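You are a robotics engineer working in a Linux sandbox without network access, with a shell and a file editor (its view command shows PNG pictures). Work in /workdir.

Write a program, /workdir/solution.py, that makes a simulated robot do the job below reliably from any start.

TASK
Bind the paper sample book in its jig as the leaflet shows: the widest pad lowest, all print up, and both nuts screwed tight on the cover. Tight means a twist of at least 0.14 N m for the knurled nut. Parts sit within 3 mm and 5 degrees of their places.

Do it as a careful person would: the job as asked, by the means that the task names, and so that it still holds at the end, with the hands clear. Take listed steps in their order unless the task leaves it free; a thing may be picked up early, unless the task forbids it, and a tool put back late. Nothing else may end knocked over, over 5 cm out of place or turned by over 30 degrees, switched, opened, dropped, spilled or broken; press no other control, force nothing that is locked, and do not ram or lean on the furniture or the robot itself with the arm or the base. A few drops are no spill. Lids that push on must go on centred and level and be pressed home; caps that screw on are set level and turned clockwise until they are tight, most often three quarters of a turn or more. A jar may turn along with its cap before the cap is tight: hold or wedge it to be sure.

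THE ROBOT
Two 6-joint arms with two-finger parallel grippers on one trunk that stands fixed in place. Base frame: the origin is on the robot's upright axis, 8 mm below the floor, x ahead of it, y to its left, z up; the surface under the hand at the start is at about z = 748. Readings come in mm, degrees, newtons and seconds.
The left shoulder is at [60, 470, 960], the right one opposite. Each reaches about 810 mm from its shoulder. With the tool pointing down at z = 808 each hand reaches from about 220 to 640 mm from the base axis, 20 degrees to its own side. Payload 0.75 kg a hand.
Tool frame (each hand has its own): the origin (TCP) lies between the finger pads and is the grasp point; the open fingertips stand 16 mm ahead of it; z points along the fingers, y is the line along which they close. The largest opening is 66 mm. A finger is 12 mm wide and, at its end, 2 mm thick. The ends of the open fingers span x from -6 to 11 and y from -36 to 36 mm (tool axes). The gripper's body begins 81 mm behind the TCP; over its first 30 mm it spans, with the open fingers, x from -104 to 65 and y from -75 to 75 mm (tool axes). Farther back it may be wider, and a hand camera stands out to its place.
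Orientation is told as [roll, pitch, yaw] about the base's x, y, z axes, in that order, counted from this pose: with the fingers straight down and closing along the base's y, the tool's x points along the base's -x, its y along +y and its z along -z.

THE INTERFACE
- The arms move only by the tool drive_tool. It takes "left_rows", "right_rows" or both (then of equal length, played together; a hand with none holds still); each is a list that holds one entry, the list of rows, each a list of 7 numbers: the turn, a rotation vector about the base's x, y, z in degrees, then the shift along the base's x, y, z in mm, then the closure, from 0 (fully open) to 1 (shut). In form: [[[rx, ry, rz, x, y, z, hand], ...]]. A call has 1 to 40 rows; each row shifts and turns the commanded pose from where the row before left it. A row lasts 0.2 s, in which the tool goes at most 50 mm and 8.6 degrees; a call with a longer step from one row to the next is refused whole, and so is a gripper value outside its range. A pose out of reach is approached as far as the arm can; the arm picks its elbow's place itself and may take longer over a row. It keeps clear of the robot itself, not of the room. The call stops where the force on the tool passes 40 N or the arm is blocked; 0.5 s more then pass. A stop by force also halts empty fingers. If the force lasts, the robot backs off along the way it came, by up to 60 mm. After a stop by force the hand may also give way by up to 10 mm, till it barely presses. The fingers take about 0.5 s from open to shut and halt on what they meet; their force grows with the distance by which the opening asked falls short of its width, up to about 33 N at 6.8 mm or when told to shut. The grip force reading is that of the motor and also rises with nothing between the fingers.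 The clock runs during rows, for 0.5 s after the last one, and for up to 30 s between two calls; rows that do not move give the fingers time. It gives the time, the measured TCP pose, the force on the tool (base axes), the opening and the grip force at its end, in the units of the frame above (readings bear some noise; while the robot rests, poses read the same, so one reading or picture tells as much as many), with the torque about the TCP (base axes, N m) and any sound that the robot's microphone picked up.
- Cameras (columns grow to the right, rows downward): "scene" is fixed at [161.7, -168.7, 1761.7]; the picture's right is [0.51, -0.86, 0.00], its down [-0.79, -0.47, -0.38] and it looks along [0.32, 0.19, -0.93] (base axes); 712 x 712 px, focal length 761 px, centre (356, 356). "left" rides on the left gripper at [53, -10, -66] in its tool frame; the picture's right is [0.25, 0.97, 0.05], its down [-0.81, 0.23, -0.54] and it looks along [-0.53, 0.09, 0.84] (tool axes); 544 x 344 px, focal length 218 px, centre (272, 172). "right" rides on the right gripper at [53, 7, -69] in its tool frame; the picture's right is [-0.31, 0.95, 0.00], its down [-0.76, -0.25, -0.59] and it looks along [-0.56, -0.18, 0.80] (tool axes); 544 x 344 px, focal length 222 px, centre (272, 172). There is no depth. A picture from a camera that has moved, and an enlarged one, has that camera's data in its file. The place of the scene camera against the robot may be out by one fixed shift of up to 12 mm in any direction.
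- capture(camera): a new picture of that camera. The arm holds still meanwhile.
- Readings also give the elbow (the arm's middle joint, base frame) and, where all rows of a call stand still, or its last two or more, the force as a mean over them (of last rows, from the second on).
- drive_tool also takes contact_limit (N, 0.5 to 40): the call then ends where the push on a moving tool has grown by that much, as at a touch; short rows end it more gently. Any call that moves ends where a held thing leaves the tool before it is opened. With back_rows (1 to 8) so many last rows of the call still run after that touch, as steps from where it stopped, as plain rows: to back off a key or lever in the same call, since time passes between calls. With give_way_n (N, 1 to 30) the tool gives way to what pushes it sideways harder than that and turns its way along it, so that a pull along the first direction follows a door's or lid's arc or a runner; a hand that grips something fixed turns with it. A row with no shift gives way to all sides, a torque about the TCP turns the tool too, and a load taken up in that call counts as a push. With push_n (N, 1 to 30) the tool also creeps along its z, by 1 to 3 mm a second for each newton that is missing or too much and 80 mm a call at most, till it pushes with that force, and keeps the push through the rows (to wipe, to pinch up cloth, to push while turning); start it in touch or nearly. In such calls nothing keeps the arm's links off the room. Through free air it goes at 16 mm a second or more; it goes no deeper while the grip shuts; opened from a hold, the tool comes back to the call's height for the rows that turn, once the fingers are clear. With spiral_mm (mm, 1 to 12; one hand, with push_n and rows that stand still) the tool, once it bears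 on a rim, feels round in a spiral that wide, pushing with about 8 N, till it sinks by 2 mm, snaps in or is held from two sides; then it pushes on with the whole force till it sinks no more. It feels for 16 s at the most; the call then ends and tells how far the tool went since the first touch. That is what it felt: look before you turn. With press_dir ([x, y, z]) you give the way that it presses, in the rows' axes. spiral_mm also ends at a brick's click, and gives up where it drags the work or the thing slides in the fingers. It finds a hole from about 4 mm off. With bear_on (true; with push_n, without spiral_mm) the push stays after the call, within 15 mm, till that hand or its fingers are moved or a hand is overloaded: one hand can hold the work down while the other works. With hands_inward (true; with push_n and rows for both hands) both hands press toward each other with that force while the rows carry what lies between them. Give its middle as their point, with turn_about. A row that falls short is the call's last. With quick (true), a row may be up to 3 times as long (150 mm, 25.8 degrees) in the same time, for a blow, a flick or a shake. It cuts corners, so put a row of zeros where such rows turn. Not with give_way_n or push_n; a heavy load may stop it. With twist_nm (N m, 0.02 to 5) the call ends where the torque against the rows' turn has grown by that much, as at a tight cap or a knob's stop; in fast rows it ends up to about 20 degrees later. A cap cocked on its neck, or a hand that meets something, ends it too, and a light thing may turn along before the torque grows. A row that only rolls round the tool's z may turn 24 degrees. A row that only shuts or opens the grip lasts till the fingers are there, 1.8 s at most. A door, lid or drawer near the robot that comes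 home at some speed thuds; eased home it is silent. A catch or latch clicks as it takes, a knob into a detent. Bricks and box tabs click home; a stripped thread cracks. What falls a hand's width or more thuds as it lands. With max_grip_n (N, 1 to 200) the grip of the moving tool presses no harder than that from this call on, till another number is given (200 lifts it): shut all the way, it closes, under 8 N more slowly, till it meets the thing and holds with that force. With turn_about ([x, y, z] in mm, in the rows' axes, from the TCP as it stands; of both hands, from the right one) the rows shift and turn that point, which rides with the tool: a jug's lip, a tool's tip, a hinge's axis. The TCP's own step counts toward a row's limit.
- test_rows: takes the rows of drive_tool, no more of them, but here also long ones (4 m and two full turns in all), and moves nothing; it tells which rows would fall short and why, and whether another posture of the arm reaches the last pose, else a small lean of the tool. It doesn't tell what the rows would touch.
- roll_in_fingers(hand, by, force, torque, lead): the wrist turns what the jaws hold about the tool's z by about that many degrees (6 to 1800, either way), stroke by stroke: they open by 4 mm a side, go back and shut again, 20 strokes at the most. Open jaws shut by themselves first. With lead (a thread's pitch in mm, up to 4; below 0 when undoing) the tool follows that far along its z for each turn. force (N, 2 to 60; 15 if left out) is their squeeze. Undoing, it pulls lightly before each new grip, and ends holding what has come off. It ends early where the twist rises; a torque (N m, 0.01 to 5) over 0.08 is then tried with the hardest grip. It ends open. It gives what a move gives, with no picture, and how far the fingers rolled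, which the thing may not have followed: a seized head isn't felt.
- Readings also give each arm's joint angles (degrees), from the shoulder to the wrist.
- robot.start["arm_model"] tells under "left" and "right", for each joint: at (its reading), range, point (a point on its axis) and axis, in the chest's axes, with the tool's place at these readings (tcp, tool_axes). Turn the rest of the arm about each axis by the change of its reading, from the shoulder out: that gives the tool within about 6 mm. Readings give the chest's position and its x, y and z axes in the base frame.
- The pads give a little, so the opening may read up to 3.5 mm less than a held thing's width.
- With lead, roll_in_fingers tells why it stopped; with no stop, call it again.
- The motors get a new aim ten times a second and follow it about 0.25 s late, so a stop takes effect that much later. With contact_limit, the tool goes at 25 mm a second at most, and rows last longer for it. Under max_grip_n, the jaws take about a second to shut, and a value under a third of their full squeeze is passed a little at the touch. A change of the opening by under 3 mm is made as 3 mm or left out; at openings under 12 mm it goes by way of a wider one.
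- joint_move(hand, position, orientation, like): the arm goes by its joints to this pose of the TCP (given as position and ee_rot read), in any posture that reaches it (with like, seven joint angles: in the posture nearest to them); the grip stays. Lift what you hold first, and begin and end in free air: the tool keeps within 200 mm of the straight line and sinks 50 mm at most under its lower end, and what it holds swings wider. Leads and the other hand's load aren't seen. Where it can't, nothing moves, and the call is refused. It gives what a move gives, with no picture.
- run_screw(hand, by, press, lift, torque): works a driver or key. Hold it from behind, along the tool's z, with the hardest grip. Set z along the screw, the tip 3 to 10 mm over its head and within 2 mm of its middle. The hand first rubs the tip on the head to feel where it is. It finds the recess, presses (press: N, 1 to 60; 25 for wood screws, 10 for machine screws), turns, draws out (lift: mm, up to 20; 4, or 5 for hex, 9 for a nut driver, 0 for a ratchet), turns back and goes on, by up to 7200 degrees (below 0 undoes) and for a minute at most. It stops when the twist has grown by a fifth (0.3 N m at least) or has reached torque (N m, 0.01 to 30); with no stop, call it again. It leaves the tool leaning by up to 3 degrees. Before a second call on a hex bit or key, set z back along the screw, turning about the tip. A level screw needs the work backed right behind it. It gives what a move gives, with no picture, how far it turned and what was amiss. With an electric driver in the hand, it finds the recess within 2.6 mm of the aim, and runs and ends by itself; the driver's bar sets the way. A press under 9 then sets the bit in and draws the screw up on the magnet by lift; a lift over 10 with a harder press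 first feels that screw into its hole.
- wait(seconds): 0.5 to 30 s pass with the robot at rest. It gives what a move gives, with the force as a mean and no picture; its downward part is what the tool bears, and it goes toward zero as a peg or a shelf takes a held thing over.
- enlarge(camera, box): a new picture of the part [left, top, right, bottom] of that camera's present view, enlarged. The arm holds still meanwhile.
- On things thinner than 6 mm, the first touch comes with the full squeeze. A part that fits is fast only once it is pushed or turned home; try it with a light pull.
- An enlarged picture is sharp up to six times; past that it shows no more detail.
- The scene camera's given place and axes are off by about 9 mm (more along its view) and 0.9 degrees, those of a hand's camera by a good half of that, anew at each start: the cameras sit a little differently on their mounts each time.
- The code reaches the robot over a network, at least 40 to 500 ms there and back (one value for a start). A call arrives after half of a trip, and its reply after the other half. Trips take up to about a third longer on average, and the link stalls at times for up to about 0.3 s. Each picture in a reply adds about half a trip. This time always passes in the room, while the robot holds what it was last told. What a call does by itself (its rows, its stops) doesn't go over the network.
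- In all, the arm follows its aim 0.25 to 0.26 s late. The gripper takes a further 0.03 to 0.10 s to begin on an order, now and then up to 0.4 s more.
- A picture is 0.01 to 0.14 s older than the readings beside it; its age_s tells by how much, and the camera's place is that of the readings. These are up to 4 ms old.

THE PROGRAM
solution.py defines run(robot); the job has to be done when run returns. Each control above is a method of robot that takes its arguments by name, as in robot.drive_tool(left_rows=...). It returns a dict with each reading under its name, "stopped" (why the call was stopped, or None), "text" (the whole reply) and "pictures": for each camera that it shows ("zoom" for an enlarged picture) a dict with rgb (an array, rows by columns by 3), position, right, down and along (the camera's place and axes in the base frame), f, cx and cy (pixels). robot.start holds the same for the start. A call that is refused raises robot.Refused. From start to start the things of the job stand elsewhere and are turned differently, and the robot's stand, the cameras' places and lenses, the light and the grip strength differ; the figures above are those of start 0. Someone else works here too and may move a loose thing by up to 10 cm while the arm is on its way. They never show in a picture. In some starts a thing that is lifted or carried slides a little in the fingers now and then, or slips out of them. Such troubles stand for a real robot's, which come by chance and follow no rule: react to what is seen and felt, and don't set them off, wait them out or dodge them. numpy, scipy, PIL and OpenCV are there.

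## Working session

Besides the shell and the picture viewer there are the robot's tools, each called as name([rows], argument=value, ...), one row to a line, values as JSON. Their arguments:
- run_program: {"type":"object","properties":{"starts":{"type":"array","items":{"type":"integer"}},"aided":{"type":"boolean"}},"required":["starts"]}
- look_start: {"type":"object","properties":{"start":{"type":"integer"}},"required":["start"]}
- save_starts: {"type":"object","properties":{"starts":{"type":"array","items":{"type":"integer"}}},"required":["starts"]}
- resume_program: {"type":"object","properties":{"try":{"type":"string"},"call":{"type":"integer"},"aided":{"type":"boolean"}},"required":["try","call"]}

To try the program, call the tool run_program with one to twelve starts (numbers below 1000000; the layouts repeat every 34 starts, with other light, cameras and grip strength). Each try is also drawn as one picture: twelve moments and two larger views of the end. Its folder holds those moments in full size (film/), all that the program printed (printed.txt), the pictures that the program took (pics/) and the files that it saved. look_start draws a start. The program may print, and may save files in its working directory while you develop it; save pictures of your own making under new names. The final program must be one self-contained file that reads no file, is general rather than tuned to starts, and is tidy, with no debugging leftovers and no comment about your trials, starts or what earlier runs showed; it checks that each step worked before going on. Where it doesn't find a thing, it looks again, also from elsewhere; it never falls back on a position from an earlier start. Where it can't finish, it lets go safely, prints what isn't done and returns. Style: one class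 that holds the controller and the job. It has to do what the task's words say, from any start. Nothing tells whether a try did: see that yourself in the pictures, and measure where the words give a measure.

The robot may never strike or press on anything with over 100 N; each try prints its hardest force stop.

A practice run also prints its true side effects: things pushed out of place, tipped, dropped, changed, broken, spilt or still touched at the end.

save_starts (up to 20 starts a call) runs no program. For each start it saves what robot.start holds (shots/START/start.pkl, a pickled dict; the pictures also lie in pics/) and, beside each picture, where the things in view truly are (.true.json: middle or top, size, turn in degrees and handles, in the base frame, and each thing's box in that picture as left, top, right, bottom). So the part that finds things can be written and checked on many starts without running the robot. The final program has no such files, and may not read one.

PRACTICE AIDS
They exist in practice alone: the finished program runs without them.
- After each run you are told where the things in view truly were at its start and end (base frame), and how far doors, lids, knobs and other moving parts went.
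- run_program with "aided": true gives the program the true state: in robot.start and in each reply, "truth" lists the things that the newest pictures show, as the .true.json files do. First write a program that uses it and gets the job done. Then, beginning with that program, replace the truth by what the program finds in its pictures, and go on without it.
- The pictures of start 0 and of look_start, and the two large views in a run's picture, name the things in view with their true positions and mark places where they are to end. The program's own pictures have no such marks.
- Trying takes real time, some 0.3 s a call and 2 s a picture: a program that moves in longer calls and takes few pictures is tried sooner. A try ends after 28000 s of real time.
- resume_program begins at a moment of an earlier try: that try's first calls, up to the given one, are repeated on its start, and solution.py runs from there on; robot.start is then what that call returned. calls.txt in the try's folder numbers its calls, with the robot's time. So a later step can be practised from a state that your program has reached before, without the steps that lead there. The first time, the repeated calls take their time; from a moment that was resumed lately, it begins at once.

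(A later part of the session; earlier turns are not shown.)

```bash
cd /workdir; cat src/g_bind.py src/h_job.py
```

```text
    # ---- Binding ----

    def seat(self, kind, post=0.0):
        """Where a part belongs on the stack, or a nut on its post."""
        return self.jig @ pose(np.array([post, POST_Y, self.stack]) * self.scale - self.holes(kind).mean(0))

    def lookout(self, arm, start, tips):
        """A pose close to this one from which the camera sees the posts' tips past the fingers and their load."""
        view, lens = self.look(arm), inv(arm.mount @ arm.mount_error)
        self.blank(view, view.free, apply(lens @ arm.held.pose, self.outline(arm.held.kind)))
        window = cv2.distanceTransform(view.free, cv2.DIST_L2, 3)

        def cost(tool):
            seen = np.minimum(self.sample(window, self.pixels(view, apply(lens @ inv(tool), tips))) / 15, 1)
            cramped = min(self.clearance(apply(tool, BODY))) < 12
            return norm(tool - start) / 100 + self.strain(arm, tool) / 2 - 2 * np.mean(seen ** 2) + 9 * cramped

        sideways = range(-60, 61, 12)
        return min((pose(shift) @ start for shift in grid(sideways, sideways, (24, 45, 70))), key=cost)

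    def spot_post(self, view, tip):
        """How far beside this place a view shows a post's chamfered tip, or None if it does not."""
        camera, radius = self.camera(view), POST_RADIUS * self.scale
        eye, neck = camera[:3, 3] - tip, -Z * CHAMFER * self.scale
        ring, across = self.circle_edges(neck, radius, 0.25, 24), unit(np.cross(Z, eye))
        edges = np.vstack([self.circle_edges(0 * Z, radius + neck[2], 0.25, 24), ring[ring[:, 0, :2] @ eye[:2] < 0]]
                          + [edge(radius * out + neck, radius * out - 7 * Z, -0.25 * out, 6) for out in (-across, across)])
        shifts = grid(*[np.arange(-3.5, 3.55, 0.1)] * 2, (0,))
        inner, outer = (self.sample(view.rgb, self.pixels(view, apply(inv(camera), tip + shifts[:, None] + points)))
                        for points in (edges[:, 2], 2 * edges[:, 0] - edges[:, 2]))
        score = np.log(4 + norm(inner - outer, axis=2)).mean(1)
        best = shifts[score.argmax()]
        rival = score[norm(shifts - best, axis=1) > 0.7].max()
        return best[:2] if score.max() > max(np.median(score) + 0.95, rival + 0.2) else None

    def sight_posts(self, arm, seat):
        """Corrects a seat by where the hand that holds the thing for it sees the posts."""
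        above = seat @ pose(Z * (POST_TOP - self.stack) * self.scale)
        tips = apply(above, self.holes(arm.held.kind))
        self.travel(arm, self.lookout(arm, above @ inv(arm.held.pose), tips), CARRY_HEIGHT)
        slopes, shifts = [np.diag([0.05, 0.05, 0.3, 0.3])], [np.zeros(4)]
        for tip in tips:
            view = self.look(arm, tip[None], 28)
            shift, ray = self.spot_post(view, tip), tip - self.camera(view)[:3, 3]
            if shift is not None:
                slopes.append(np.c_[np.eye(3, 2), -ray / ray[2], np.radians(np.cross(Z, tip - seat[:3, 3]))][:2])
                shifts.append(shift)
        *shift, yaw = np.linalg.lstsq(np.vstack(slopes), np.concatenate(shifts), rcond=None)[0]
        return pose(shift) @ seat @ turned(Z, yaw)

    def view_book(self, arm, points):
        """Looks at these points of the book from two sides."""
        arm.closure, views = 0.0, []
        for _ in range(2):
            self.visit(arm, apply(self.jig @ pose(15 * Z), self.outline("wood")), 215, unlike=views)
            self.sight_jig(self.look(arm, apply(self.jig, self.outline("wood"))), self.jig, (3, 1.5, 1), 0.6)
            views.append(self.look(arm, points, 8))
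        return [(view, self.camera(view)) for view in views]

    def touch_cover(self, arm, seat):
        """Corrects the height of a nut's seat by touching the cover beside the post with the held nut."""
        beside = pose(-24 * self.jig[:3, 0] * np.sign((inv(self.jig) @ seat)[0, 3])) @ seat
        self.travel(arm, pose(30 * Z) @ beside @ inv(arm.held.pose), CARRY_HEIGHT)
        if not self.holds(arm):
            return seat
        self.measure_held(arm)
        self.line(arm, pose(14 * Z) @ beside @ inv(arm.held.pose))
        self.lower(arm, pose(-6 * Z) @ beside @ inv(arm.held.pose), press=TOUCH)
        seat = pose(Z * self.hole_height(arm, seat)) @ seat
        self.line(arm, pose(28 * Z) @ self.tool(arm))
        return seat

    def hole_height(self, arm, seat):
        """How far the held thing's higher hole is above its seat."""
        return apply(inv(seat) @ self.tool(arm) @ arm.held.pose, self.holes(arm.held.kind))[:, 2].max()

    @staticmethod
    def scatter(tries):
        """Aims that spiral outward from try to try."""
        return pose(apply(turned(Z, 137.5 * tries), X * 0.3 * np.sqrt(tries)))

    def thread(self, arm, seat):
        """Gets the held thing's holes over the posts' tips; gives its corrected seat, or None if it is lost."""
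        held, tips = arm.held, (POST_TOP - self.stack) * self.scale
        nut = held.kind == "brass"
        for tries in range(12):
            if tries % 3 == 0:
                aim = self.sight_posts(arm, self.touch_cover(arm, seat) if nut else seat)
            self.line(arm, pose(Z * (tips + 24)) @ aim @ inv(held.pose))
            if not self.holds(arm):
                return None
            before = self.hole_height(arm, aim)
            self.measure_held(arm)
            if nut:  # The touch tells a nut's height better than the picture does.
                aim = pose(Z * (self.hole_height(arm, aim) - before)) @ aim
            goal = pose(Z * tips) @ aim @ self.scatter(tries) @ inv(held.pose)
            self.line(arm, pose(15 * Z) @ goal)
            self.lower(arm, pose(4 * Z) @ goal)
            for _ in range(4):
                if norm((self.tool(arm) - goal)[:2, 3]) > 0.9:
                    self.nudge(arm, goal, 0 * Z)
            self.lower(arm, pose(-6 * Z) @ goal, press=TOUCH)
            if not nut:
                self.measure_held(arm)
            if self.hole_height(arm, aim) < tips - (1.3 if nut else 3.5):
                return aim
            if nut:  # A short turn backward frees it, should it have caught the thread after all.
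                self.follow(arm, [self.solve(arm, self.tool(arm) @ held.pose @ turned(Z, 8) @ inv(held.pose))], 1.0)
            self.line(arm, pose(22 * Z) @ self.tool(arm))
        raise RuntimeError(f"the {NAMES[held.kind]} does not go over the posts")

    def slide_down(self, arm, seat):
        """Takes the held part down the posts, keeping it level and easing it past where it sticks."""
        misses, blocked = 0, False
        while self.holds(arm):
            height = self.hole_height(arm, seat)
            if height < (1.8 + misses / 5 if arm.held.kind == "dark" else 3.5):
                return
            misses += blocked
            if misses > 12:
                raise RuntimeError(f"the {NAMES[arm.held.kind]} does not go down the posts")
            goal = seat @ self.scatter(misses) @ inv(arm.held.pose)
            if blocked:
                self.line(arm, pose(Z * (height + 5)) @ goal)
            blocked = self.lower(arm, pose(Z * max(height - 7, -1)) @ goal) > 0.5
            self.measure_held(arm)

    def put_on(self, kind, post=0.0):
        """Puts a thing over the posts; gives its pose as seen afterwards."""
        for _ in range(5):
            arm, seat = self.fetch(kind, self.seat(kind, post))
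            seat = self.thread(arm, seat)
            if seat is not None and kind != "brass":
                self.slide_down(arm, seat)
            self.let_go(arm)
            found = self.check_seat(arm, kind, post)
            if found is not None:
                return found
        raise RuntimeError(f"the {NAMES[kind]} does not stay on the posts")

    def check_seat(self, arm, kind, post=0.0):
        """The pose of a thing on the posts, or None if it is not there."""
        seat = self.seat(kind, post) @ pose(Z * 3 * (kind == "brass"))
        views = self.view_book(arm, apply(seat, self.outline(kind)))
        found = self.fit(self.model(kind), seat, np.multiply(self.freedom(kind), (2, 2, 4, 3, 3, 2)), views, (5, 3, 2, 1))
        if found.share > 0.5 and (np.abs(to_vector(inv(seat) @ found.pose)) < (2.5, 2.5, 5, 8, 8, 3)).all():
            return found.pose
        return None

    def add(self, kind):
        """Puts a pad or the cover on the stack."""
        self.put_on(kind)
        self.stack += SIZES[kind][2]

    # ---- Screwing ----

    def longest_stroke(self, seat):
        """The arm that can turn a nut farthest in one grip, and its tool's poses in the nut's seat, clockwise."""
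        choices = []
        for arm, lean in product(self.arms, range(0, 41, 5)):
            grasp = self.grasp("brass", 0, -lean, 0)
            hold = np.array([turned(Z, -yaw) @ grasp for yaw in range(0, 720, YAW_STEP)])
            easy = [self.strain(arm, tool) < 1 and min(self.clearance(apply(tool, BODY))) > 15
                    for tool in seat @ pose(10 * Z) @ hold]
            choices += [(len(hold[run]) * YAW_STEP - lean, arm, hold[run])
                        for run in ndimage.find_objects(ndimage.label(easy)[0]) if len(hold[run]) >= 10]
        if not choices:
            raise RuntimeError("a post cannot be reached")
        return max(choices, key=lambda choice: choice[0])[1:]

    def straddle(self, arm, tool):
        """Sets the open fingers on both sides of a nut on its post; tells whether they got there."""
        arm.closure = 1 - (SIZES["brass"][1] * self.scale + 14) / FULL_OPENING
        for _ in range(4):
            self.travel(arm, pose(24 * Z) @ tool)
            self.line(arm, pose(13 * Z) @ tool)
            if -4 < self.lower(arm, pose(0.5 * Z) @ tool, 3.5) < 1 and norm((self.tool(arm) - tool)[:2, 3]) < 2.2:
                return True
        return False

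    def turn_nut(self, arm, tools, step, limit=np.inf):
        """Grips a nut and leads it through these poses of the tool, so many at a time; gives the twists.

        It ends early where the twist passes the limit or the fingers slide off their place.
        """
        if not self.straddle(arm, tools[0]):
            return []
        opening, twists = arm.opening, []
        self.spread(arm, 0)
        shift = Z * (self.tool(arm) - tools[0])[2, 3]
        for part in np.split(tools, range(step + 1, len(tools), step)) if self.holds(arm, "brass") else ():
            free = self.follow(arm, [self.solve(arm, pose(shift) @ tool) for tool in part], PRESS)
            twists.append(-arm.torque / part[-1][2, 2])
            drift = (self.tool(arm) - part[-1])[:3, 3]
            shift[:2] -= drift[:2] / 2
            if not (free and twists[-1] < limit and norm(drift[:2]) < 4.5 and -7 < drift[2] < shift[2] + 2.5
                    and self.holds(arm, "brass")):
                break
        self.relax(arm)
        self.spread(arm, opening)
        return twists

    def fasten(self, post):
        """Sets a nut on a post, runs it down in long strokes and tightens it in short ones."""
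        nut = self.put_on("brass", post)
        arm, hold = self.longest_stroke(self.seat("brass", post))
        short, twists, firm = hold[min(len(hold) // 2 - 1, len(hold) - 10):][:10], [], 0
        for _ in range(14):
            place = self.seat("brass", post)
            place[:3, 3], height = nut[:3, 3], nut[2, 3] - place[2, 3]
            if firm >= FIRM_READINGS and height < 1.5:
                return
            for _ in range(5):
                if max(twists, default=0) > SEATING_TWIST:
                    twists = self.turn_nut(arm, place @ short, 1)
                    firm += sum(twist > FIRM_TWIST for twist in twists) * (height < 1.5)
                else:
                    step = 9 if height > 1.3 else 3
                    twists = self.turn_nut(arm, place @ hold, step, SEATING_TWIST)
                    down = np.clip(height, 0, PITCH * min(len(twists) * step, len(hold)) * YAW_STEP / 360)
                    place, height = pose(-Z * down) @ place, height - down
                if not twists or firm >= FIRM_READINGS:
                    break
            self.line(arm, pose(40 * Z) @ self.tool(arm))
            nut = self.check_seat(arm, "brass", post)
            if nut is None:
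                raise RuntimeError("a nut is no longer in its place")
        raise RuntimeError("a nut does not get tight")

    # ---- The job ----

    def prepare(self):
        for arm in self.arms:
            self.calibrate(arm)
        self.survey()

    def withdraw(self):
        """Lays down what a hand still holds and takes both hands out of the way."""
        for arm in sorted(self.arms, key=lambda arm: arm.parked):
            if arm.held:
                kind, grasp = arm.held.kind, inv(arm.held.pose)
                places = [self.effort(arm, kind, grasp, place) for _, place in self.free_places(kind)[:250]]
                self.lay_down(arm, min(places, key=lambda choice: choice[0])[1])
            self.park(arm)

    def bind(self):
        steps = [("finding the jig and the leaflet", self.prepare)]
        steps += [(f"adding the {NAMES[kind]}", partial(self.add, kind)) for kind in SIZES if kind != "brass"]
        steps += [(f"fastening the {side} nut", partial(self.fasten, post))
                  for side, post in (("left", -POST_X), ("right", POST_X))]
        try:
            while steps:
                steps[0][1]()
                del steps[0]
            print("The book is bound and both nuts are tight.")
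        except (RuntimeError, self.robot.Refused) as trouble:
            print(f"Stopped: {trouble}. Not done: {', '.join(name for name, _ in steps)}.")
        try:
            self.withdraw()
        except (ValueError, self.robot.Refused) as trouble:
            print(f"The hands are not clear: {trouble}.")


def run(robot):
    BookBinder(robot).bind()
```

```bash
cd /workdir; cat src/f_pick.py; cat src/d_fit.py
```

```text
    # ---- Finding and picking up ----

    def find(self, kind, near):
        """Measures the pose of a loose thing; of two nuts, the one nearer to a place."""
        for offset in (0.0, 40.0, None):
            places = [(score, place) for score, place in self.spot(kind, count=4) if score > FAINT[kind == "brass"]]
            for _, place in sorted(places, key=lambda found: norm(found[1][:3, 3] - near) / 3000 - min(found[0], 0.7)):
                found = self.inspect(kind, place)
                if found is not None:
                    return found
            if offset is not None:
                self.survey(offset)
        raise RuntimeError(f"the {NAMES[kind]} was not found")

    def inspect(self, kind, place):
        """Looks at a place from two sides; gives the thing's pose if it is there or close by."""
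        arm = min(self.arms, key=lambda arm: norm(place[:3, 3] - arm.shoulder) + 60 * arm.parked)
        arm.closure = 0.0
        for _ in range(3):
            if not self.visit(arm, apply(place, self.outline(kind)), 250):
                return None
            self.chart(self.look(arm))
            before, (here, around) = place, (self.spot(kind, place[:3, 3], reach)[0] for reach in (15, 130))
            score, place = around if here[0] < 0.7 * around[0] else here
            if score < FAINT[kind == "brass"]:
                return None
            if norm(place[:3, 3] - before[:3, 3]) > 30:
                continue
            points = apply(place @ pose(6 * Z), self.outline(kind))
            views = [self.look(arm, points, 16)]
            self.visit(arm, points, 190, unlike=views)
            views.append(self.look(arm, points, 24))
            found = self.measure(kind, place, [(view, self.camera(view)) for view in views])
            if found.share > 0.6:
                return found.pose
        return None

    def measure(self, kind, place, views):
        """Fits a thing that lies near a place, maybe raised or tilted, and either way round."""
        if kind == "brass":
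            return self.fit(self.model(kind), place, (8, 8, 8, 1, 1, 0.01), views, (8, 5, 3, 1.5, 1))
        starts = [place @ pose(Z * rise, Y * tilt) for rise, tilt in ((0, 0), (12, 0), (12, 10), (12, -10))]
        rough = max((self.fit(self.model(kind, holes=False), place @ pose(6 * Z), (10, 10, 10, 8, 8, 5), views,
                              (10, 7, 4, 2, 1), start) for start in starts), key=lambda found: found.hits)
        return max((self.fit(self.model(kind), rough.pose @ turned(Z, yaw), (2,) * 6, views, (1.5, 1))
                    for yaw in (0, 180)), key=lambda found: found.hits)

    @staticmethod
    def grasp(kind, yaw, lean, along):
        """The tool's pose in a thing's frame; a lean sends the wrist toward the tool's -x."""
        height = {"brass": 7.0, "dark": 0.5}.get(kind, 2.0) + abs(lean) / 15
        return turned(Z, yaw) @ pose((along, 0, height), X * 180) @ turned(Y, lean) @ pose(-FINGERTIP)

    def grasps(self, kind):
        """The ways to hold a thing, each with its own cost."""
        choices = product((0,), np.arange(-40, 41, 2.5), (0,)) if kind == "brass" else product(
            (0, 180), range(-35, 41, 5), range(-63, 64, 9))
        return [(((lean - 12) / 40) ** 2 + (along / 45) ** 2, self.grasp(kind, yaw, lean, along))
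                for yaw, lean, along in choices]

    def stance(self, arm, tool):
        """The cost of coming down to a pose of the tool."""
        cost = self.strain(arm, tool)
        gap = min(self.clearance(apply(tool, BODY))) if cost < np.inf else 0
        return max(cost, self.strain(arm, pose(50 * Z) @ tool)) + np.exp(1 - gap / 6) if gap > 2 else np.inf

    def bareness(self, points, kind):
        """How bare of other things than this kind the table is at these points."""
        tints = self.sample(self.map, ((points[..., :2] - MAP_ORIGIN) / MAP_CELL)[..., ::-1], cv2.INTER_NEAREST)
        return np.maximum(self.likeness(tints, "table"), self.likeness(tints, kind) * (kind != "brass"))

    def effort(self, arm, kind, grasp, place, on_book=False):
        """The least cost of holding a thing at a place, and the pose of the thing for it."""
        best, half = (np.inf, place), SIZES[kind][1] * self.scale / 2
        for yaw in range(0, 360, 15 if kind == "brass" else 360):
            thing = place @ turned(Z, yaw)
            cost = self.stance(arm, thing @ grasp)
            if cost < best[0] and not on_book:
                beside = grid((-8, 0, 8), np.outer((-1, 1), half + np.array([4, 8, 12])).ravel(), (0,)) + FINGERTIP
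                cost += 4 * (1 - self.bareness(apply(thing @ grasp, beside), kind).mean())
            best = min(best, (cost, thing), key=lambda choice: choice[0])
        return best

    def options(self, kind, place, on_book=False):
        return [Record(arm=arm, grasp=grasp, cost=own / 2 + cost, place=thing)
                for arm, (own, grasp) in product(self.arms, self.grasps(kind))
                for cost, thing in [self.effort(arm, kind, grasp, place, on_book)]]

    def free_places(self, kind):
        """Costs and poses at which a thing can be laid down and taken anew, the barest first."""
        places, chance = [], np.random.default_rng(0)
        spans = (np.linspace(-half, half, 15) for half in np.array(SIZES[kind][:2]) * self.scale / 2 + 12)
        footprint, facing = grid(*spans, (0,)), to_vector(self.jig)[5]
        for x, y, yaw in product(range(240, 660, 20), range(-400, 401, 25), range(0, 360, 360 if kind == "brass" else 30)):
            place = pose((x, y, self.table), Z * (facing + yaw))
            points = apply(place, footprint)
            local = apply(inv(self.jig), points)[:, :2]
            if (np.abs(local) < np.array(PLATE[:2]) * self.scale / 2).all(1).any() or local[:, 1].min() < -TABLE_FRONT - 10:
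                continue
            covered = np.mean(self.bareness(points, kind) < 0.3)
            if covered < (0.02 if kind == "brass" else 0.4) and self.back_gap(points).min() > 0:
                places.append((12 * covered + chance.random() / 2, place))
        return sorted(places, key=lambda choice: choice[0])

    def plan(self, kind, place, seat):
        """A grasp that takes a thing to its seat, or else one and the place where it changes grip."""
        starts, ends = self.options(kind, place), self.options(kind, seat, True)
        start, end = min(zip(starts, ends), key=lambda pair: pair[0].cost + pair[1].cost)
        best = Record(cost=start.cost + end.cost, take=start, goal=end.place, direct=True)
        starts, ends = ([option for arm in self.arms for option in sorted(
            (option for option in options if option.arm is arm and option.cost < np.inf),
            key=lambda option: option.cost)[:20:3 if kind == "brass" else 1]] for options in (starts, ends))
        if not ends:
            raise RuntimeError(f"no hand can bring the {NAMES[kind]} to the posts")
        least = REGRASP_COST + sum(min((option.cost for option in options), default=np.inf) for options in (starts, ends))
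        for own, stop in self.free_places(kind) if least < best.cost else ():
            if least + own + 0.2 > best.cost:
                break
            cost, start, goal = min(((option.cost + cost, option, goal) for option in starts
                                     for cost, goal in [self.effort(option.arm, kind, option.grasp, stop)]),
                                    key=lambda choice: choice[0])
            cost += REGRASP_COST + own
            if cost < best.cost:
                cost += min(option.cost + self.effort(option.arm, kind, option.grasp, stop)[0] for option in ends)
            if cost < best.cost:
                best = Record(cost=cost, take=start, goal=goal, direct=False)
        return best

    def draw_nearer(self, kind, place):
        """Hooks the shut fingers behind a thing that lies too far out, near one end, and draws it in."""
        choices, half = [], np.array(SIZES[kind][:2]) * self.scale / 2
        for arm, end in product(self.arms, (-1, 1)):
            out = unit((place[:3, 3] - arm.shoulder) * (1, 1, 0))
            pull, after = pose(-DRAW * out), pose(-DRAW * out) @ place
            hook = place[:3, 3] + out * (half[1] + 9)
            if kind != "brass":
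                side = np.sign(out @ place[:3, 1])
                pull, pivot = pose(-DRAW * side * place[:3, 1] * (1, 1, 0)), pose(-X * end * half[0] / 2)
                hook = apply(place, (end * (half[0] - 20), side * (half[1] + 9), 0))
                after = place @ pivot @ turned(Z, -20 * side * end) @ inv(pivot)
            covered = 1 - self.bareness(apply(after, self.outline(kind)), kind).mean()
            own = min(5, *(option.cost for option in self.options(kind, after))) + 6 * covered if covered < 0.6 else np.inf
            for yaw, lean in product(range(0, 360, 15), range(-40, 41, 5)):
                tool = pose(hook) @ self.grasp(kind, yaw, lean, 0)
                choices.append((own + (lean / 40) ** 2 + self.stance(arm, tool) + self.stance(arm, pull @ tool), arm, tool, pull))
        cost, arm, tool, pull = min(choices, key=lambda choice: choice[0])
        if cost == np.inf:
            raise RuntimeError(f"the {NAMES[kind]} cannot be reached")
        arm.closure = 1.0
        self.travel(arm, pose(45 * Z) @ tool, 60.0)
        self.line(arm, pose(22 * Z) @ tool)
        self.lower(arm, tool, 5.0, TOUCH)
        for step in range(9):
            goal = pose(pull[:3, 3] * step / 9) @ tool
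            self.nudge(arm, goal, pull[:3, 3] / 9 + Z * np.clip((goal - self.tool(arm))[2, 3] / 2, -1, 1))
        self.line(arm, pose(45 * Z - pull[:3, 3] / 9) @ self.tool(arm))

    def pick(self, kind, take):
        """Takes a thing up; tells whether it is in the hand."""
        arm, place, grasp = take.arm, take.place, take.grasp
        width = SIZES[kind][1] * self.scale
        arm.closure = 0.0
        self.travel(arm, place @ pose(50 * Z) @ grasp, 60.0)
        for height, opening, reaches in ((50, FULL_OPENING, (7, 4, 2, 1)), (22, width + 12, (3, 1.5, 0.9))):
            arm.closure = max(0.0, 1 - opening / FULL_OPENING)
            self.line(arm, place @ pose(height * Z) @ grasp)
            view = self.look(arm, apply(place, self.outline(kind)), 24)
            found = self.fit(self.model(kind), place, np.multiply(self.freedom(kind), (4, 4, 1, 1, 1, 2)),
                             [(view, self.camera(view))], reaches)
            if found.share < 0.5:
                return False
            place = found.pose
        self.lower(arm, place @ grasp, 5.0, 8.0)
        self.relax(arm)
        self.spread(arm, 0)
        arm.held = Record(kind=kind, pose=inv(self.tool(arm)) @ place)
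        arm.held.pose[1, 3] = 0
        if self.holds(arm):
            self.line(arm, pose(40 * Z) @ self.tool(arm))
            if self.holds(arm) and self.measure_held(arm):
                return True
            if self.holds(arm):
                self.line(arm, place @ pose(3 * Z) @ grasp)
        self.let_go(arm)
        return False

    @staticmethod
    def freedom(kind):
        """A nut's turn about its own axis does not show."""
        return (1, 1, 1, 1, 1, 0.001 if kind == "brass" else 1)

    def holds(self, arm, kind=None):
        """Whether the fingers stand as far apart as the thing is wide, less what their pads give."""
        return abs(arm.opening + 1.1 - SIZES[kind or arm.held.kind][1] * self.scale) < 3

    def measure_held(self, arm):
        """Measures how the thing sits in the fingers; tells whether that worked."""
        held = arm.held
        view, finest = self.look(arm, apply(self.tool(arm) @ held.pose, self.outline(held.kind)), 24), 0.5
        if held.kind == "brass":
            view, finest = self.unmasked(view), 1.0
        doubt = np.multiply(self.freedom(held.kind), (5, 1, 3, 3, 5, 1))
        found = max((self.fit(self.model(held.kind), held.pose, doubt, [(view, arm.mount @ arm.mount_error)], reaches)
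                     for reaches in ((2, 1, finest), (10, 6, 3, 1.5, 1, finest))), key=lambda found: found.hits)
        if found.share > 0.45:
            held.pose = found.pose
        return found.share > 0.45

    def let_go(self, arm):
        self.relax(arm)
        self.spread(arm, SIZES[arm.held.kind][1] * self.scale + 12)
        arm.held = None
        self.line(arm, pose(45 * Z) @ self.tool(arm))

    def lay_down(self, arm, place):
        if self.travel(arm, pose(30 * Z) @ place @ inv(arm.held.pose), CARRY_HEIGHT):
            self.measure_held(arm)
            self.line(arm, pose(12 * Z) @ place @ inv(arm.held.pose))
        if self.holds(arm):
            self.lower(arm, place @ inv(arm.held.pose), 5.0)
        self.let_go(arm)

    def fetch(self, kind, seat):
        """Gets a thing into a hand that can bring it to its seat; gives that arm and the seat's pose for it."""
        place = None
        for _ in range(8):
            place = self.find(kind, seat[:3, 3]) if place is None else place
            plan = self.plan(kind, place, seat)
            if plan.cost > 8:
                self.draw_nearer(kind, place)
            elif self.pick(kind, plan.take):
                self.wipe(kind, place)
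                if plan.direct:
                    return plan.take.arm, plan.goal
                self.lay_down(plan.take.arm, plan.goal)
                place = plan.goal
            place = self.inspect(kind, place)
        raise RuntimeError(f"the {NAMES[kind]} could not be picked up")

    def wipe(self, kind, place):
        """Takes a thing off the map."""
        local = np.abs((self.cells - place[:2, 3]) @ place[:2, :2])
        self.map[(local < np.array(SIZES[kind][:2]) / 2 + 8).all(2) & (self.likeness(self.map, "wood") < 0.5)] = 0

    # ---- Fitting edges ----

    @staticmethod
    def pixels(view, points):
        """Where points of the camera's frame lie in its picture."""
        return points[..., :2] / np.maximum(points[..., 2:], 1) * view.focal + view.centre

    @staticmethod
    def sample(image, pixels, method=cv2.INTER_LINEAR):
        pixels = np.clip(pixels, -9999, 9999).astype(np.float32)
        values = cv2.remap(image, pixels.reshape(len(pixels), -1, 2), None, method)
        return values.reshape(pixels.shape[:-1] + image.shape[2:])

    def match_edges(self, view, place, samples, reach, colour=None):
        """Seeks each sample's edge within reach; gives its point, pixel, normal and success."""
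        seen = apply(place, samples)
        spots = self.pixels(view, seen)
        free = self.sample(view.free, spots, cv2.INTER_NEAREST).all(1)
        if free.sum() < 4:
            return np.zeros((0, 8))
        on, ahead, inside, foot = spots[free].transpose(1, 0, 2)
        along = unit(ahead - on)
        normal = along[:, ::-1] * [1, -1]
        normal *= np.sign(((on - inside) * normal).sum(1))[:, None]
        side = np.maximum(((foot - on) * normal).sum(1), 0)[:, None]
        span = max(reach * view.focal / np.median(seen[free, 0, 2]), 2.0)
        step = max(span / 24, 0.5)
        count = int(span / step)
        offsets = np.arange(-count - 4, count + 5) * step

        def profile(start):
            line = start[:, None] + normal[:, None] * offsets[:, None]
            return sum(self.sample(view.rgb, line + k * along[:, None], cv2.INTER_CUBIC)
                       for k in (-1, 0, 1)) / 3

        def rise(values):
            return (values[:, 5:-3] + values[:, 6:-2] - values[:, 2:-6] - values[:, 3:-5]) / 2

        if colour is None:
            own = sum(self.sample(view.rgb, inside + k * along) for k in (-2, 0, 2))[:, None] / 3
            colour = np.median(own, 0)
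            if reach <= 4:
                colour = colour * np.clip(own.sum(2, keepdims=True) / max(colour.sum(), 1), 0.6, 1.8)
        unlike = norm(profile(on) - colour, axis=2)
        lower = (side > 0) * norm(rise(profile(on + side * normal)), axis=2)
        score = (np.sqrt(np.maximum(rise(unlike), 0)) + 0.8 * np.sqrt(lower)) ** 2
        score /= 1 + (unlike[:, :-8] / (15 + 0.2 * norm(colour, axis=-1))) ** 4
        offsets = offsets[4:-4]
        best = 1 + np.argmax((score * np.exp(-0.35 * (offsets / span) ** 2))[:, 1:-1], 1)
        before, peak, after = (score[np.arange(len(on)), best + k] for k in (-1, 0, 1))
        between = np.clip((after - before) / np.maximum(4 * peak - 2 * before - 2 * after, 1e-6), -1, 1)
        found = on + normal * (offsets[best] + step * between)[:, None]
        good = (peak > np.where(side[:, 0] > 0, 14, 7)) & (self.sample(view.free, found + 2 * normal, cv2.INTER_NEAREST) > 0)
        return np.c_[samples[free, 0], found, normal, good]

    def fit(self, model, guess, doubt, views, reaches, start=None, colour=None):
        """Fits a model's edges to (view, camera pose) pairs; doubt is the guess's uncertainty."""
        place = guess if start is None else start
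        prior = np.diag(1 / np.square(doubt, dtype=float))
        for reach in reaches:
            matches = []
            for view, camera in views:
                local = inv(camera) @ place
                matches.append(np.vstack([self.match_edges(view, local, samples, reach, colour)
                                          for samples in model(inv(local)[:3, 3]) if len(samples)]))
            for _ in range(4):
                information, gradient, hits = np.zeros((6, 6)), np.zeros(6), []
                for (view, camera), match in zip(views, matches):
                    local = inv(camera) @ place
                    points, found, normal, good = np.split(match, [3, 5, 7], 1)
                    seen = apply(local, points)
                    density = view.focal / np.maximum(seen[:, 2], 1)
                    miss = ((found - self.pixels(view, seen)) * normal).sum(1)
                    slope = np.c_[normal, -(normal * seen[:, :2]).sum(1) / seen[:, 2]]
                    slope = density[:, None] * slope @ local[:3, :3]
                    slope = np.c_[slope, np.radians(np.cross(points, slope))]
                    noise = np.maximum(0.4, 0.15 * reach * density)
                    weight = good[:, 0] / (noise ** 2 + miss ** 2)
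                    information += slope.T @ (weight[:, None] * slope)
                    gradient += slope.T @ (weight * miss)
                    hits.append(good[:, 0] * (np.abs(miss) < 2.5 * noise))
                gradient -= prior @ to_vector(inv(guess) @ place)
                place = place @ from_vector(np.linalg.solve(information + prior, gradient))
        hits = np.concatenate(hits)
        return Record(pose=place, information=information, hits=hits.sum(),
                      share=hits.sum() / max(len(hits), 1))
```

```bash
cd /workdir; cat src/c_see.py src/e_cal.py
```

```text
    # ---- Pictures ----

    @staticmethod
    def picture_pose(picture):
        axes = np.transpose([picture["right"], picture["down"], picture["along"]])
        return pose(picture["position"], Rotation.from_matrix(axes).as_rotvec(degrees=True))

    def new_view(self, arm, picture):
        view = Record(arm=arm, rgb=np.asarray(picture["rgb"], np.float32), focal=picture["f"],
                      centre=np.array([picture["cx"], picture["cy"]]) - 0.5,
                      joints=self.inverse(arm, self.picture_pose(picture) @ inv(arm.mount)))
        return self.unmasked(view)

    @staticmethod
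    def unmasked(view):
        view.free = np.zeros(view.rgb.shape[:2], np.uint8)
        view.free[3:-3, 3:-3] = 1
        return view

    def camera(self, view):
        """The true pose of the camera that took this view."""
        return self.tool(view.arm, view.joints) @ view.arm.mount @ view.arm.mount_error

    def look(self, arm, points=None, margin=12):
        """Takes a picture, enlarged on the points if any are given, and masks the fingers in it."""
        mount = arm.mount @ arm.mount_error
        if points is None:
            picture = self.robot.capture(camera=arm.name)["pictures"][arm.name]
        else:
            spots = self.pixels(arm.wide, apply(inv(self.tool(arm) @ mount), points))
            size = np.array(arm.wide.free.shape[::-1])
            low = np.clip(spots.min(0) - margin, 0, size - 50)
            high = np.clip(spots.max(0) + margin, low + 50, size)
            box = [int(value) for value in (*low, *high)]
            picture = self.robot.enlarge(camera=arm.name, box=box)["pictures"]["zoom"]
        view = self.new_view(arm, picture)
        arm.joints = view.joints
        for side in (-1, 1):
            self.blank(view, view.free, apply(inv(mount), (FINGER + Y * arm.opening / 2) * [1, side, 1]))
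        return view

    def blank(self, view, mask, corners):
        """Clears the mask where the convex body with these corners (camera's frame) shows."""
        steps = np.linspace(0, 1, 12)[:, None, None, None]
        points = (corners[None] * steps + corners[:, None] * (1 - steps)).reshape(-1, 3)
        spots = self.pixels(view, points[points[:, 2] > 4])
        if len(spots) > 2:
            cv2.fillConvexPoly(mask, cv2.convexHull(np.clip(spots, -2e4, 2e4).astype(np.int32)), 0)

    def viewpoints(self, arm, points, distance):
        """Costs and poses of the tool from which its camera sees the points past the open fingers."""
        target = points.mean(0)
        aims = [turned(Y, angle) @ pose(-arm.mount[:3, 3] * [1, share, 1])
                for angle in (18, 26, 34) for share in (0.3, -0.8)]
        lenses = inv(aims @ arm.mount @ arm.mount_error)
        found = []
        for lean, heading, yaw in product((0, 15, 30), range(0, 360, 45), range(0, 360, 30)):
            if heading and not lean:
                continue
            sight = pose(target, apply(turned(Z, heading), Y * lean)) @ pose(Z * distance, Z * yaw) @ turned(Y, 180)
            spots = self.pixels(arm.wide, np.array([apply(lens, points) for lens in lenses @ inv(sight)]))
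            hidden = 1 - np.minimum(self.sample(arm.window, spots) / 15, 1).mean(1)
            tool = sight @ aims[hidden.argmin()]
            cost = self.strain(arm, tool) + 6 * hidden.min()
            if cost < 1.3 and min(self.clearance(apply(tool, BODY))) > 35:
                found.append((cost + (lean / 30) ** 2, tool))
        return found

    def visit(self, arm, points, distance, unlike=()):
        """Brings the camera over the points, by a short way and from another side than these views, if it can."""
        target = points.mean(0)
        sides = [unit(self.camera(view)[:3, 3] - target) for view in unlike]

        def cost(choice):
            side = unit((choice[1] @ arm.mount)[:3, 3] - target)
            return (choice[0] + norm(self.solve(arm, choice[1]) - arm.joints) / 100
                    + sum(8 * max(0, 0.45 - norm(side - other)) for other in sides))

        choices = self.viewpoints(arm, points, distance)
        return bool(choices) and self.travel(arm, min(choices, key=cost)[1])

    # ---- The map of the table ----

    @staticmethod
    def tint(rgb):
        return np.log(rgb + 6) @ np.array([[1, 0.5, 1 / 3], [-1, 0.5, 1 / 3], [0, -1, 1 / 3]], np.float32)

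    def likeness(self, tints, kind):
        middle, spread = TINTS[kind]
        unlike = (tints - middle - self.cast * (kind != "table")) / spread
        return (1 / (1 + (np.square(unlike).sum(-1) / 2.5) ** 3)).astype(np.float32)

    def chart(self, view, slant=1.25):
        """Lays a picture flat on the map, leaving out what the leaflet and the book hide."""
        camera = self.camera(view)
        free = view.free.copy()
        if self.leaflet:
            half, height = self.leaflet.width / 2 + 4, self.leaflet.height
            profile = ((-2, 0), (height * np.tan(np.radians(LEAFLET_LEAN)) - 10, height), (0.75 * height, 0))
            corners = [(x, y, z) for x in (-half, half) for y, z in profile]
            self.blank(view, free, apply(inv(camera) @ self.leaflet.pose, corners))
        if self.stack == COVER_TOP:
            corners = grid((-82, 82), (-30, 30), (0, POST_TOP + 12)) * self.scale
            self.blank(view, free, apply(inv(camera) @ self.jig, corners))
        ground = np.dstack([self.cells, np.full(MAP_SHAPE, self.table + 9)])
        spots = self.pixels(view, apply(inv(camera), ground))
        rays = ground - camera[:3, 3]
        seen = ((self.sample(free, spots, cv2.INTER_NEAREST) > 0) & (rays @ camera[:3, 2] > 20)
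                & (norm(rays[..., :2], axis=2) < -slant * rays[..., 2]))
        tints = self.tint(self.sample(cv2.GaussianBlur(view.rgb, (0, 0), 0.6), spots))
        bare = tints[seen & (np.abs(self.cells - (450, 0)) < (170, 450)).all(2)]
        table = view.arm.table_tint
        if table is None:
            table = view.arm.table_tint = np.median(bare[bare[:, 1] <= np.percentile(bare[:, 1], 60)], 0)
        bare = bare[(np.abs(bare - table) < (0.07, 0.07, 0.6)).all(1)]
        if len(bare) > 500:
            table = np.median(bare, 0)
        tints -= table
        for _ in range(2):
            weight = (seen * self.likeness(tints, "table"))[..., None]
            shade = cv2.blur(cv2.blur(np.dstack([tints * weight, weight]), (75, 75)), (75, 75))
            tints -= shade[..., :3] / (shade[..., 3:] + 0.05)
        self.map[seen] = tints[seen]
        return seen

    def spot(self, kind, near=None, reach=0.0, count=1):
        """The scores and poses of the places on the map that look most like a thing."""
        likeness = self.likeness(self.map, kind)
        if kind == "brass":
            glare = self.likeness(self.map, "white")
            likeness = (np.maximum(likeness, glare) + 1 - self.likeness(self.map, "table")) / 2
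        half = np.array(SIZES.get(kind, PLATE)[:2]) * self.scale / 2
        span = int((norm(half) + 10) / MAP_CELL)
        around = MAP_CELL * np.moveaxis(np.mgrid[-span:span + 1, -span:span + 1], 0, -1)
        yaws = {"wood": range(-108, -71, 3), "brass": (0,)}.get(kind, range(0, 180, 5))
        scores = []
        for yaw in yaws:
            local = np.abs(around @ turned(Z, yaw)[:2, :2])
            outside = norm(local, axis=2) - half[0] if kind == "brass" else (local - half).max(2)
            inside, rim = outside < -1, (outside > 3) & (outside < 10)
            if kind == "wood":
                inside, rim = inside & (outside > -20), rim | (local < (65, 20)).all(2)
            scores.append(cv2.filter2D(likeness, -1, inside / inside.sum() - rim / rim.sum()))
        score, best = np.max(scores, 0), np.argmax(scores, 0)
        score[np.abs(self.cells[..., 1]) > 520] = -1
        if self.leaflet:
            depth = (self.cells - self.jig[:2, 3]) @ self.jig[:2, 1]
            score[(depth < half[1] - 4 - TABLE_FRONT) | (depth > WALL - 35)] = -1
        if near is not None:
            score[norm(self.cells - near[:2], axis=2) > reach] = -1
        found = []
        for _ in range(count):
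            cell = np.unravel_index(score.argmax(), MAP_SHAPE)
            found.append((score[cell], pose((*self.cells[cell], self.table), Z * yaws[best[cell]])))
            score[norm(self.cells - self.cells[cell], axis=2) < half[0] + 8] = -1
        return found

    def survey(self, offset=0.0):
        """Maps the table with both hands' cameras; the first time, also finds the leaflet."""
        views = []
        for arm in sorted(self.arms, key=lambda arm: arm.parked):
            for x, y, pitch, closure in ((430, 130, 0, 1), (250, 130, 12, 1), (250, 330, 12, 1),
                                         (500, 370, 0, 1), (570, 380, 0, 0)):
                arm.closure = closure
                self.travel(arm, pose((x - offset, -arm.side * (y + offset), self.table + 280), Y * (180 + pitch)))
                views.append(self.look(arm))
        views.sort(key=lambda view: self.camera(view)[0, 3])
        if self.leaflet is None:
            self.find_leaflet(views)
        self.map[:] = UNSEEN
        for slant, view in product((1.4, 0.8), views):
            self.chart(view, slant)

    def find_leaflet(self, views):
        """The leaflet stands where a long, straight, white border begins behind the jig."""
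        behind = (np.abs(self.cells - self.jig[:2, 3] - (190, 0)) < (100, 370)).all(2)
        white, tints = np.zeros(MAP_SHAPE, bool), []
        for view in views:
            paper = self.chart(view) & behind & (self.likeness(self.map, "white") > 0.4)
            white |= ndimage.binary_opening(paper, np.ones((2, 4)))
            tints.append(self.map[paper])
        columns = np.flatnonzero(white.any(0))
        border = self.cells[white.argmax(0)[columns], columns]
        best = np.zeros(len(border), bool)
        for yaw in np.radians(np.arange(-15, 15, 0.5)):
            depth = border @ (np.cos(yaw), np.sin(yaw))
            level = np.abs(np.subtract.outer(depth, depth)) < 4
            best = max([best, *level], key=np.count_nonzero)
        runs = np.split(border[best], np.flatnonzero(np.diff(border[best, 1]) > 170) + 1)
        border = max(runs, key=len)
        if len(border) * MAP_CELL < 200:
            raise RuntimeError("the leaflet was not found")
        line = np.polyfit(border[:, 1], border[:, 0], 1)
        ends = np.array([(np.polyval(line, y), y, self.table) for y in border[[2, -3], 1]])
        width = max(norm(ends[1] - ends[0]) + 4, 395)
        self.leaflet = Record(pose=pose(ends.mean(0), Z * (-90 - np.degrees(np.arctan(line[0])))),
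                              width=width, height=0.65 * width)
        self.cast = (np.median(np.vstack(tints), 0) - TINTS["white"][0]) * (1, 1, 0)

    # ---- Edge models ----

    @staticmethod
    def finger_edges():
        edges = np.vstack([edge((-2.1, 33.2, 14.2), (-17.2, 37.3, -28.8), 4 * X, 20),
                           edge((0.1, 33, 16.1), (6.7, 33, 16.1), -6 * Z, 10),
                           edge((8.65, 36.15, 14.2), (13.3, 45.15, -7.8), -3 * X, 12)])
        return np.vstack([edges, edges * [1, -1, 1]])

    @staticmethod
    def slab_edges(eye, size, top, rounding):
        """The upper edges of a box as seen from the eye, with the sides that show."""
        edges = []
        for (out, along), sign in product(((X, Y), (Y, X)), (-1, 1)):
            half, length, out = out @ size / 2, along @ size / 2 - 3, out * sign
            side_shows = eye @ out > half
            core = out * (half - rounding) + Z * (top - size[2] + rounding if side_shows else top - rounding)
            grazed = unit(np.cross(along, eye - core))
            limb = core + rounding * grazed * np.sign(grazed @ (out - Z if side_shows else out + Z))
            upper = out * (half - 0.3 * rounding) + Z * (top - 0.3 * rounding) if side_shows else limb
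            edges.append(edge(upper - along * length, upper + along * length, -4 * out,
                              int(length / 2.5) + 6, limb - upper))
        return np.vstack(edges)

    @staticmethod
    def circle_edges(middle, radius, inward, count, side=0 * Z, eye=0 * Z):
        angles = np.linspace(0, 2 * np.pi, count, endpoint=False)[:, None]
        out = np.cos(angles) * X + np.sin(angles) * Y
        points = middle + radius * out
        side_shows = ((eye - points) * out).sum(1, keepdims=True) > 0
        return np.stack([points, points + 0.1 * np.cross(Z, out), points - inward * out,
                         points + side * side_shows], 1)

    def holes(self, kind):
        """The middles of a part's holes in its lower face."""
        if kind == "brass":
            return np.zeros((1, 3))
        return grid((-POST_X, POST_X), (SIZES[kind][1] / 2 - HOLE_INSET,), (0,)) * self.scale

    def outline(self, kind):
        """Points that span a thing."""
        return grid(np.linspace(-0.5, 0.5, 9), (-0.5, 0, 0.5), (0, 1)) * SIZES.get(kind, PLATE) * self.scale

    def model(self, kind, holes=True):
        """The function that gives a thing's edges, in groups of one colour, as seen from a place in its frame."""
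        size = np.array(SIZES.get(kind, PLATE)) * self.scale

        def nut(eye):
            bore = NUT_BORE * self.scale
            rim = self.circle_edges(Z * size[2], size[0] / 2 - 0.15, 1.5, 48, -Z * NUT_HEAD * self.scale, eye)
            mouth = self.circle_edges(0 * Z, bore, 0, 24)
            mouth[:, 2, 2] += 0.35 * size[2]
            through = mouth[:, 0] + (eye - mouth[:, 0]) * size[2] / eye[2]
            return [*np.split(rim, 8), *np.split(self.circle_edges(Z * size[2], bore, -1.5, 24), 4),
                    mouth[norm(through[:, :2], axis=1) < bore - 0.6]]

        def slab(eye):
            rings = [self.circle_edges(hole + Z * size[2], HOLE_RADIUS * self.scale, -2.5, 20) for hole in self.holes(kind)]
            return [np.vstack([self.slab_edges(eye, size, size[2], 0.4)] + rings * holes)]

        return {"wood": lambda eye: [self.slab_edges(eye, size, 0, 1.0)], "brass": nut}.get(kind, slab)

    # ---- Calibration ----

    def find_fingers(self, arm, views):
        """Measures how the camera truly sits on the hand from where the open fingers show."""
        edges = apply(inv(arm.mount), self.finger_edges())
        views = [(self.unmasked(view), np.eye(4)) for view in views]
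        found = self.fit(lambda eye: [edges], np.eye(4), (4, 4, 7, 0.2, 0.2, 0.2), views,
                         (12, 8, 4, 3, 2, 1, 0.6), colour=np.percentile(arm.wide.rgb, 12, (0, 1)))
        if found.share < 0.5:
            raise RuntimeError(f"the {arm.name} camera does not show the fingers")
        arm.mount_error = arm.finger_fit = inv(found.pose)

    def sight_jig(self, view, guess, reaches, share):
        """Measures the jig's plate in a view and, if that much of it fits, calibrates with it."""
        camera = self.camera(view)
        doubt = np.array([1.5, 1.5, 1.5, 0.25, 0.25, 0.3]) * reaches[0]
        found = self.fit(self.model("wood"), guess, doubt, [(view, camera)], reaches)
        if found.share < share or found.hits < 85:
            return False
        spread = 4 * inv(found.information + 1e-4 * np.eye(6)) + np.diag(np.square([0.15] * 3 + [0.05] * 3))
        self.sightings.append(Record(arm=view.arm, joints=view.joints, jig=inv(camera) @ found.pose,
                                     scale=self.scale, weight=np.linalg.cholesky(inv(spread)).T))
        self.jig = found.pose if self.jig is None else self.jig
        self.adjust()
        return True

    def seek_jig(self, arm):
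        """Looks for the jig from where the hand is, without trusting the arm's calibration."""
        view = self.look(arm)
        arm.window = cv2.distanceTransform(view.free, cv2.DIST_L2, 3)
        self.map[:] = UNSEEN
        self.chart(view)
        near, reach = ((470, 0), 260) if self.jig is None else (self.jig[:2, 3], 60)
        guess = self.spot("wood", near, reach)[0][1] @ pose(Z * PLATE[2])
        view = self.look(arm, apply(guess, self.outline("wood")))
        return self.sight_jig(view, guess, (12, 9, 6, 4, 2, 1), 0.72)

    def calibrate(self, arm):
        """Finds the fingers and the jig, then looks at the jig in postures that differ widely."""
        places = [pose((x, -arm.side * y, self.table + 270), Y * 180)
                  for x, y in ((330, 300), (370, 70), (320, 150), (430, 140), (300, 10))]
        views = [arm.wide]
        for place in places[:2]:
            self.travel(arm, place, 160.0)
            views.append(self.look(arm))
        self.find_fingers(arm, views)
        if not any(self.travel(arm, place, 160.0) and self.seek_jig(arm) for place in places[1:]):
            raise RuntimeError("the jig was not found")
        plate = apply(self.jig, self.outline("wood"))
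        postures = np.array([self.solve(arm, tool) for distance in (225, 280)
                             for _, tool in self.viewpoints(arm, plate, distance)])
        used, missing = [arm.joints], 7
        while missing:
            if len(used) > 16:
                raise RuntimeError("the jig could not be measured")
            for _ in range(missing):
                apart = norm((postures[:, None] - used) * [2, 1, 0.7, 1.3, 1.3, 0.6], axis=2).min(1)
                used.append(postures[apart.argmax()])
            tour = used[-missing:]
            while tour:
                nearest = norm(tour - arm.joints, axis=1).argmin()
                self.cross(arm, tour.pop(nearest), 120.0)
                missing -= self.seek_jig(arm)

    def adjust(self):
        """Finds the jig's pose, the things' scale and the arms' errors that explain all sightings."""
        def misfit(values):
            self.jig, self.scale = pose(values[:3], Z * values[3]), values[4] / 100
            errors = [np.full(6, (self.scale - 0.96) / 0.08)]
            for arm, own in zip(self.arms, values[5:].reshape(2, 3, 6)):
                arm.offsets, arm.base = own[0], from_vector(own[1])
                arm.mount_error = arm.finger_fit @ from_vector(own[2])
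                errors += list(own / CALIBRATION_DOUBT)
            for sighting in self.sightings:
                seen = sighting.jig.copy()
                seen[:3, 3] *= self.scale / sighting.scale
                errors.append(sighting.weight @ to_vector(inv(self.jig) @ self.camera(sighting) @ seen))
            return np.array(errors)

        values = np.r_[self.jig[:3, 3], to_vector(self.jig)[5], 100 * self.scale]
        for arm in self.arms:
            values = np.r_[values, arm.offsets, to_vector(arm.base), to_vector(inv(arm.finger_fit) @ arm.mount_error)]
        for tolerance in (1000, 20, 8, 4, 3):
            error = misfit(values)
            weight = 1 / np.hypot(1, norm(error, axis=1, keepdims=True) / tolerance)
            weight[:-len(self.sightings)] = 1
            slope = [(weight * (misfit(values + step) - error)).ravel() / 0.01 for step in 0.01 * np.eye(len(values))]
            values = values - np.linalg.lstsq(np.transpose(slope), (weight * error).ravel(), rcond=None)[0]
        misfit(values)
        self.table = self.jig[2, 3] - PLATE[2] * self.scale
```

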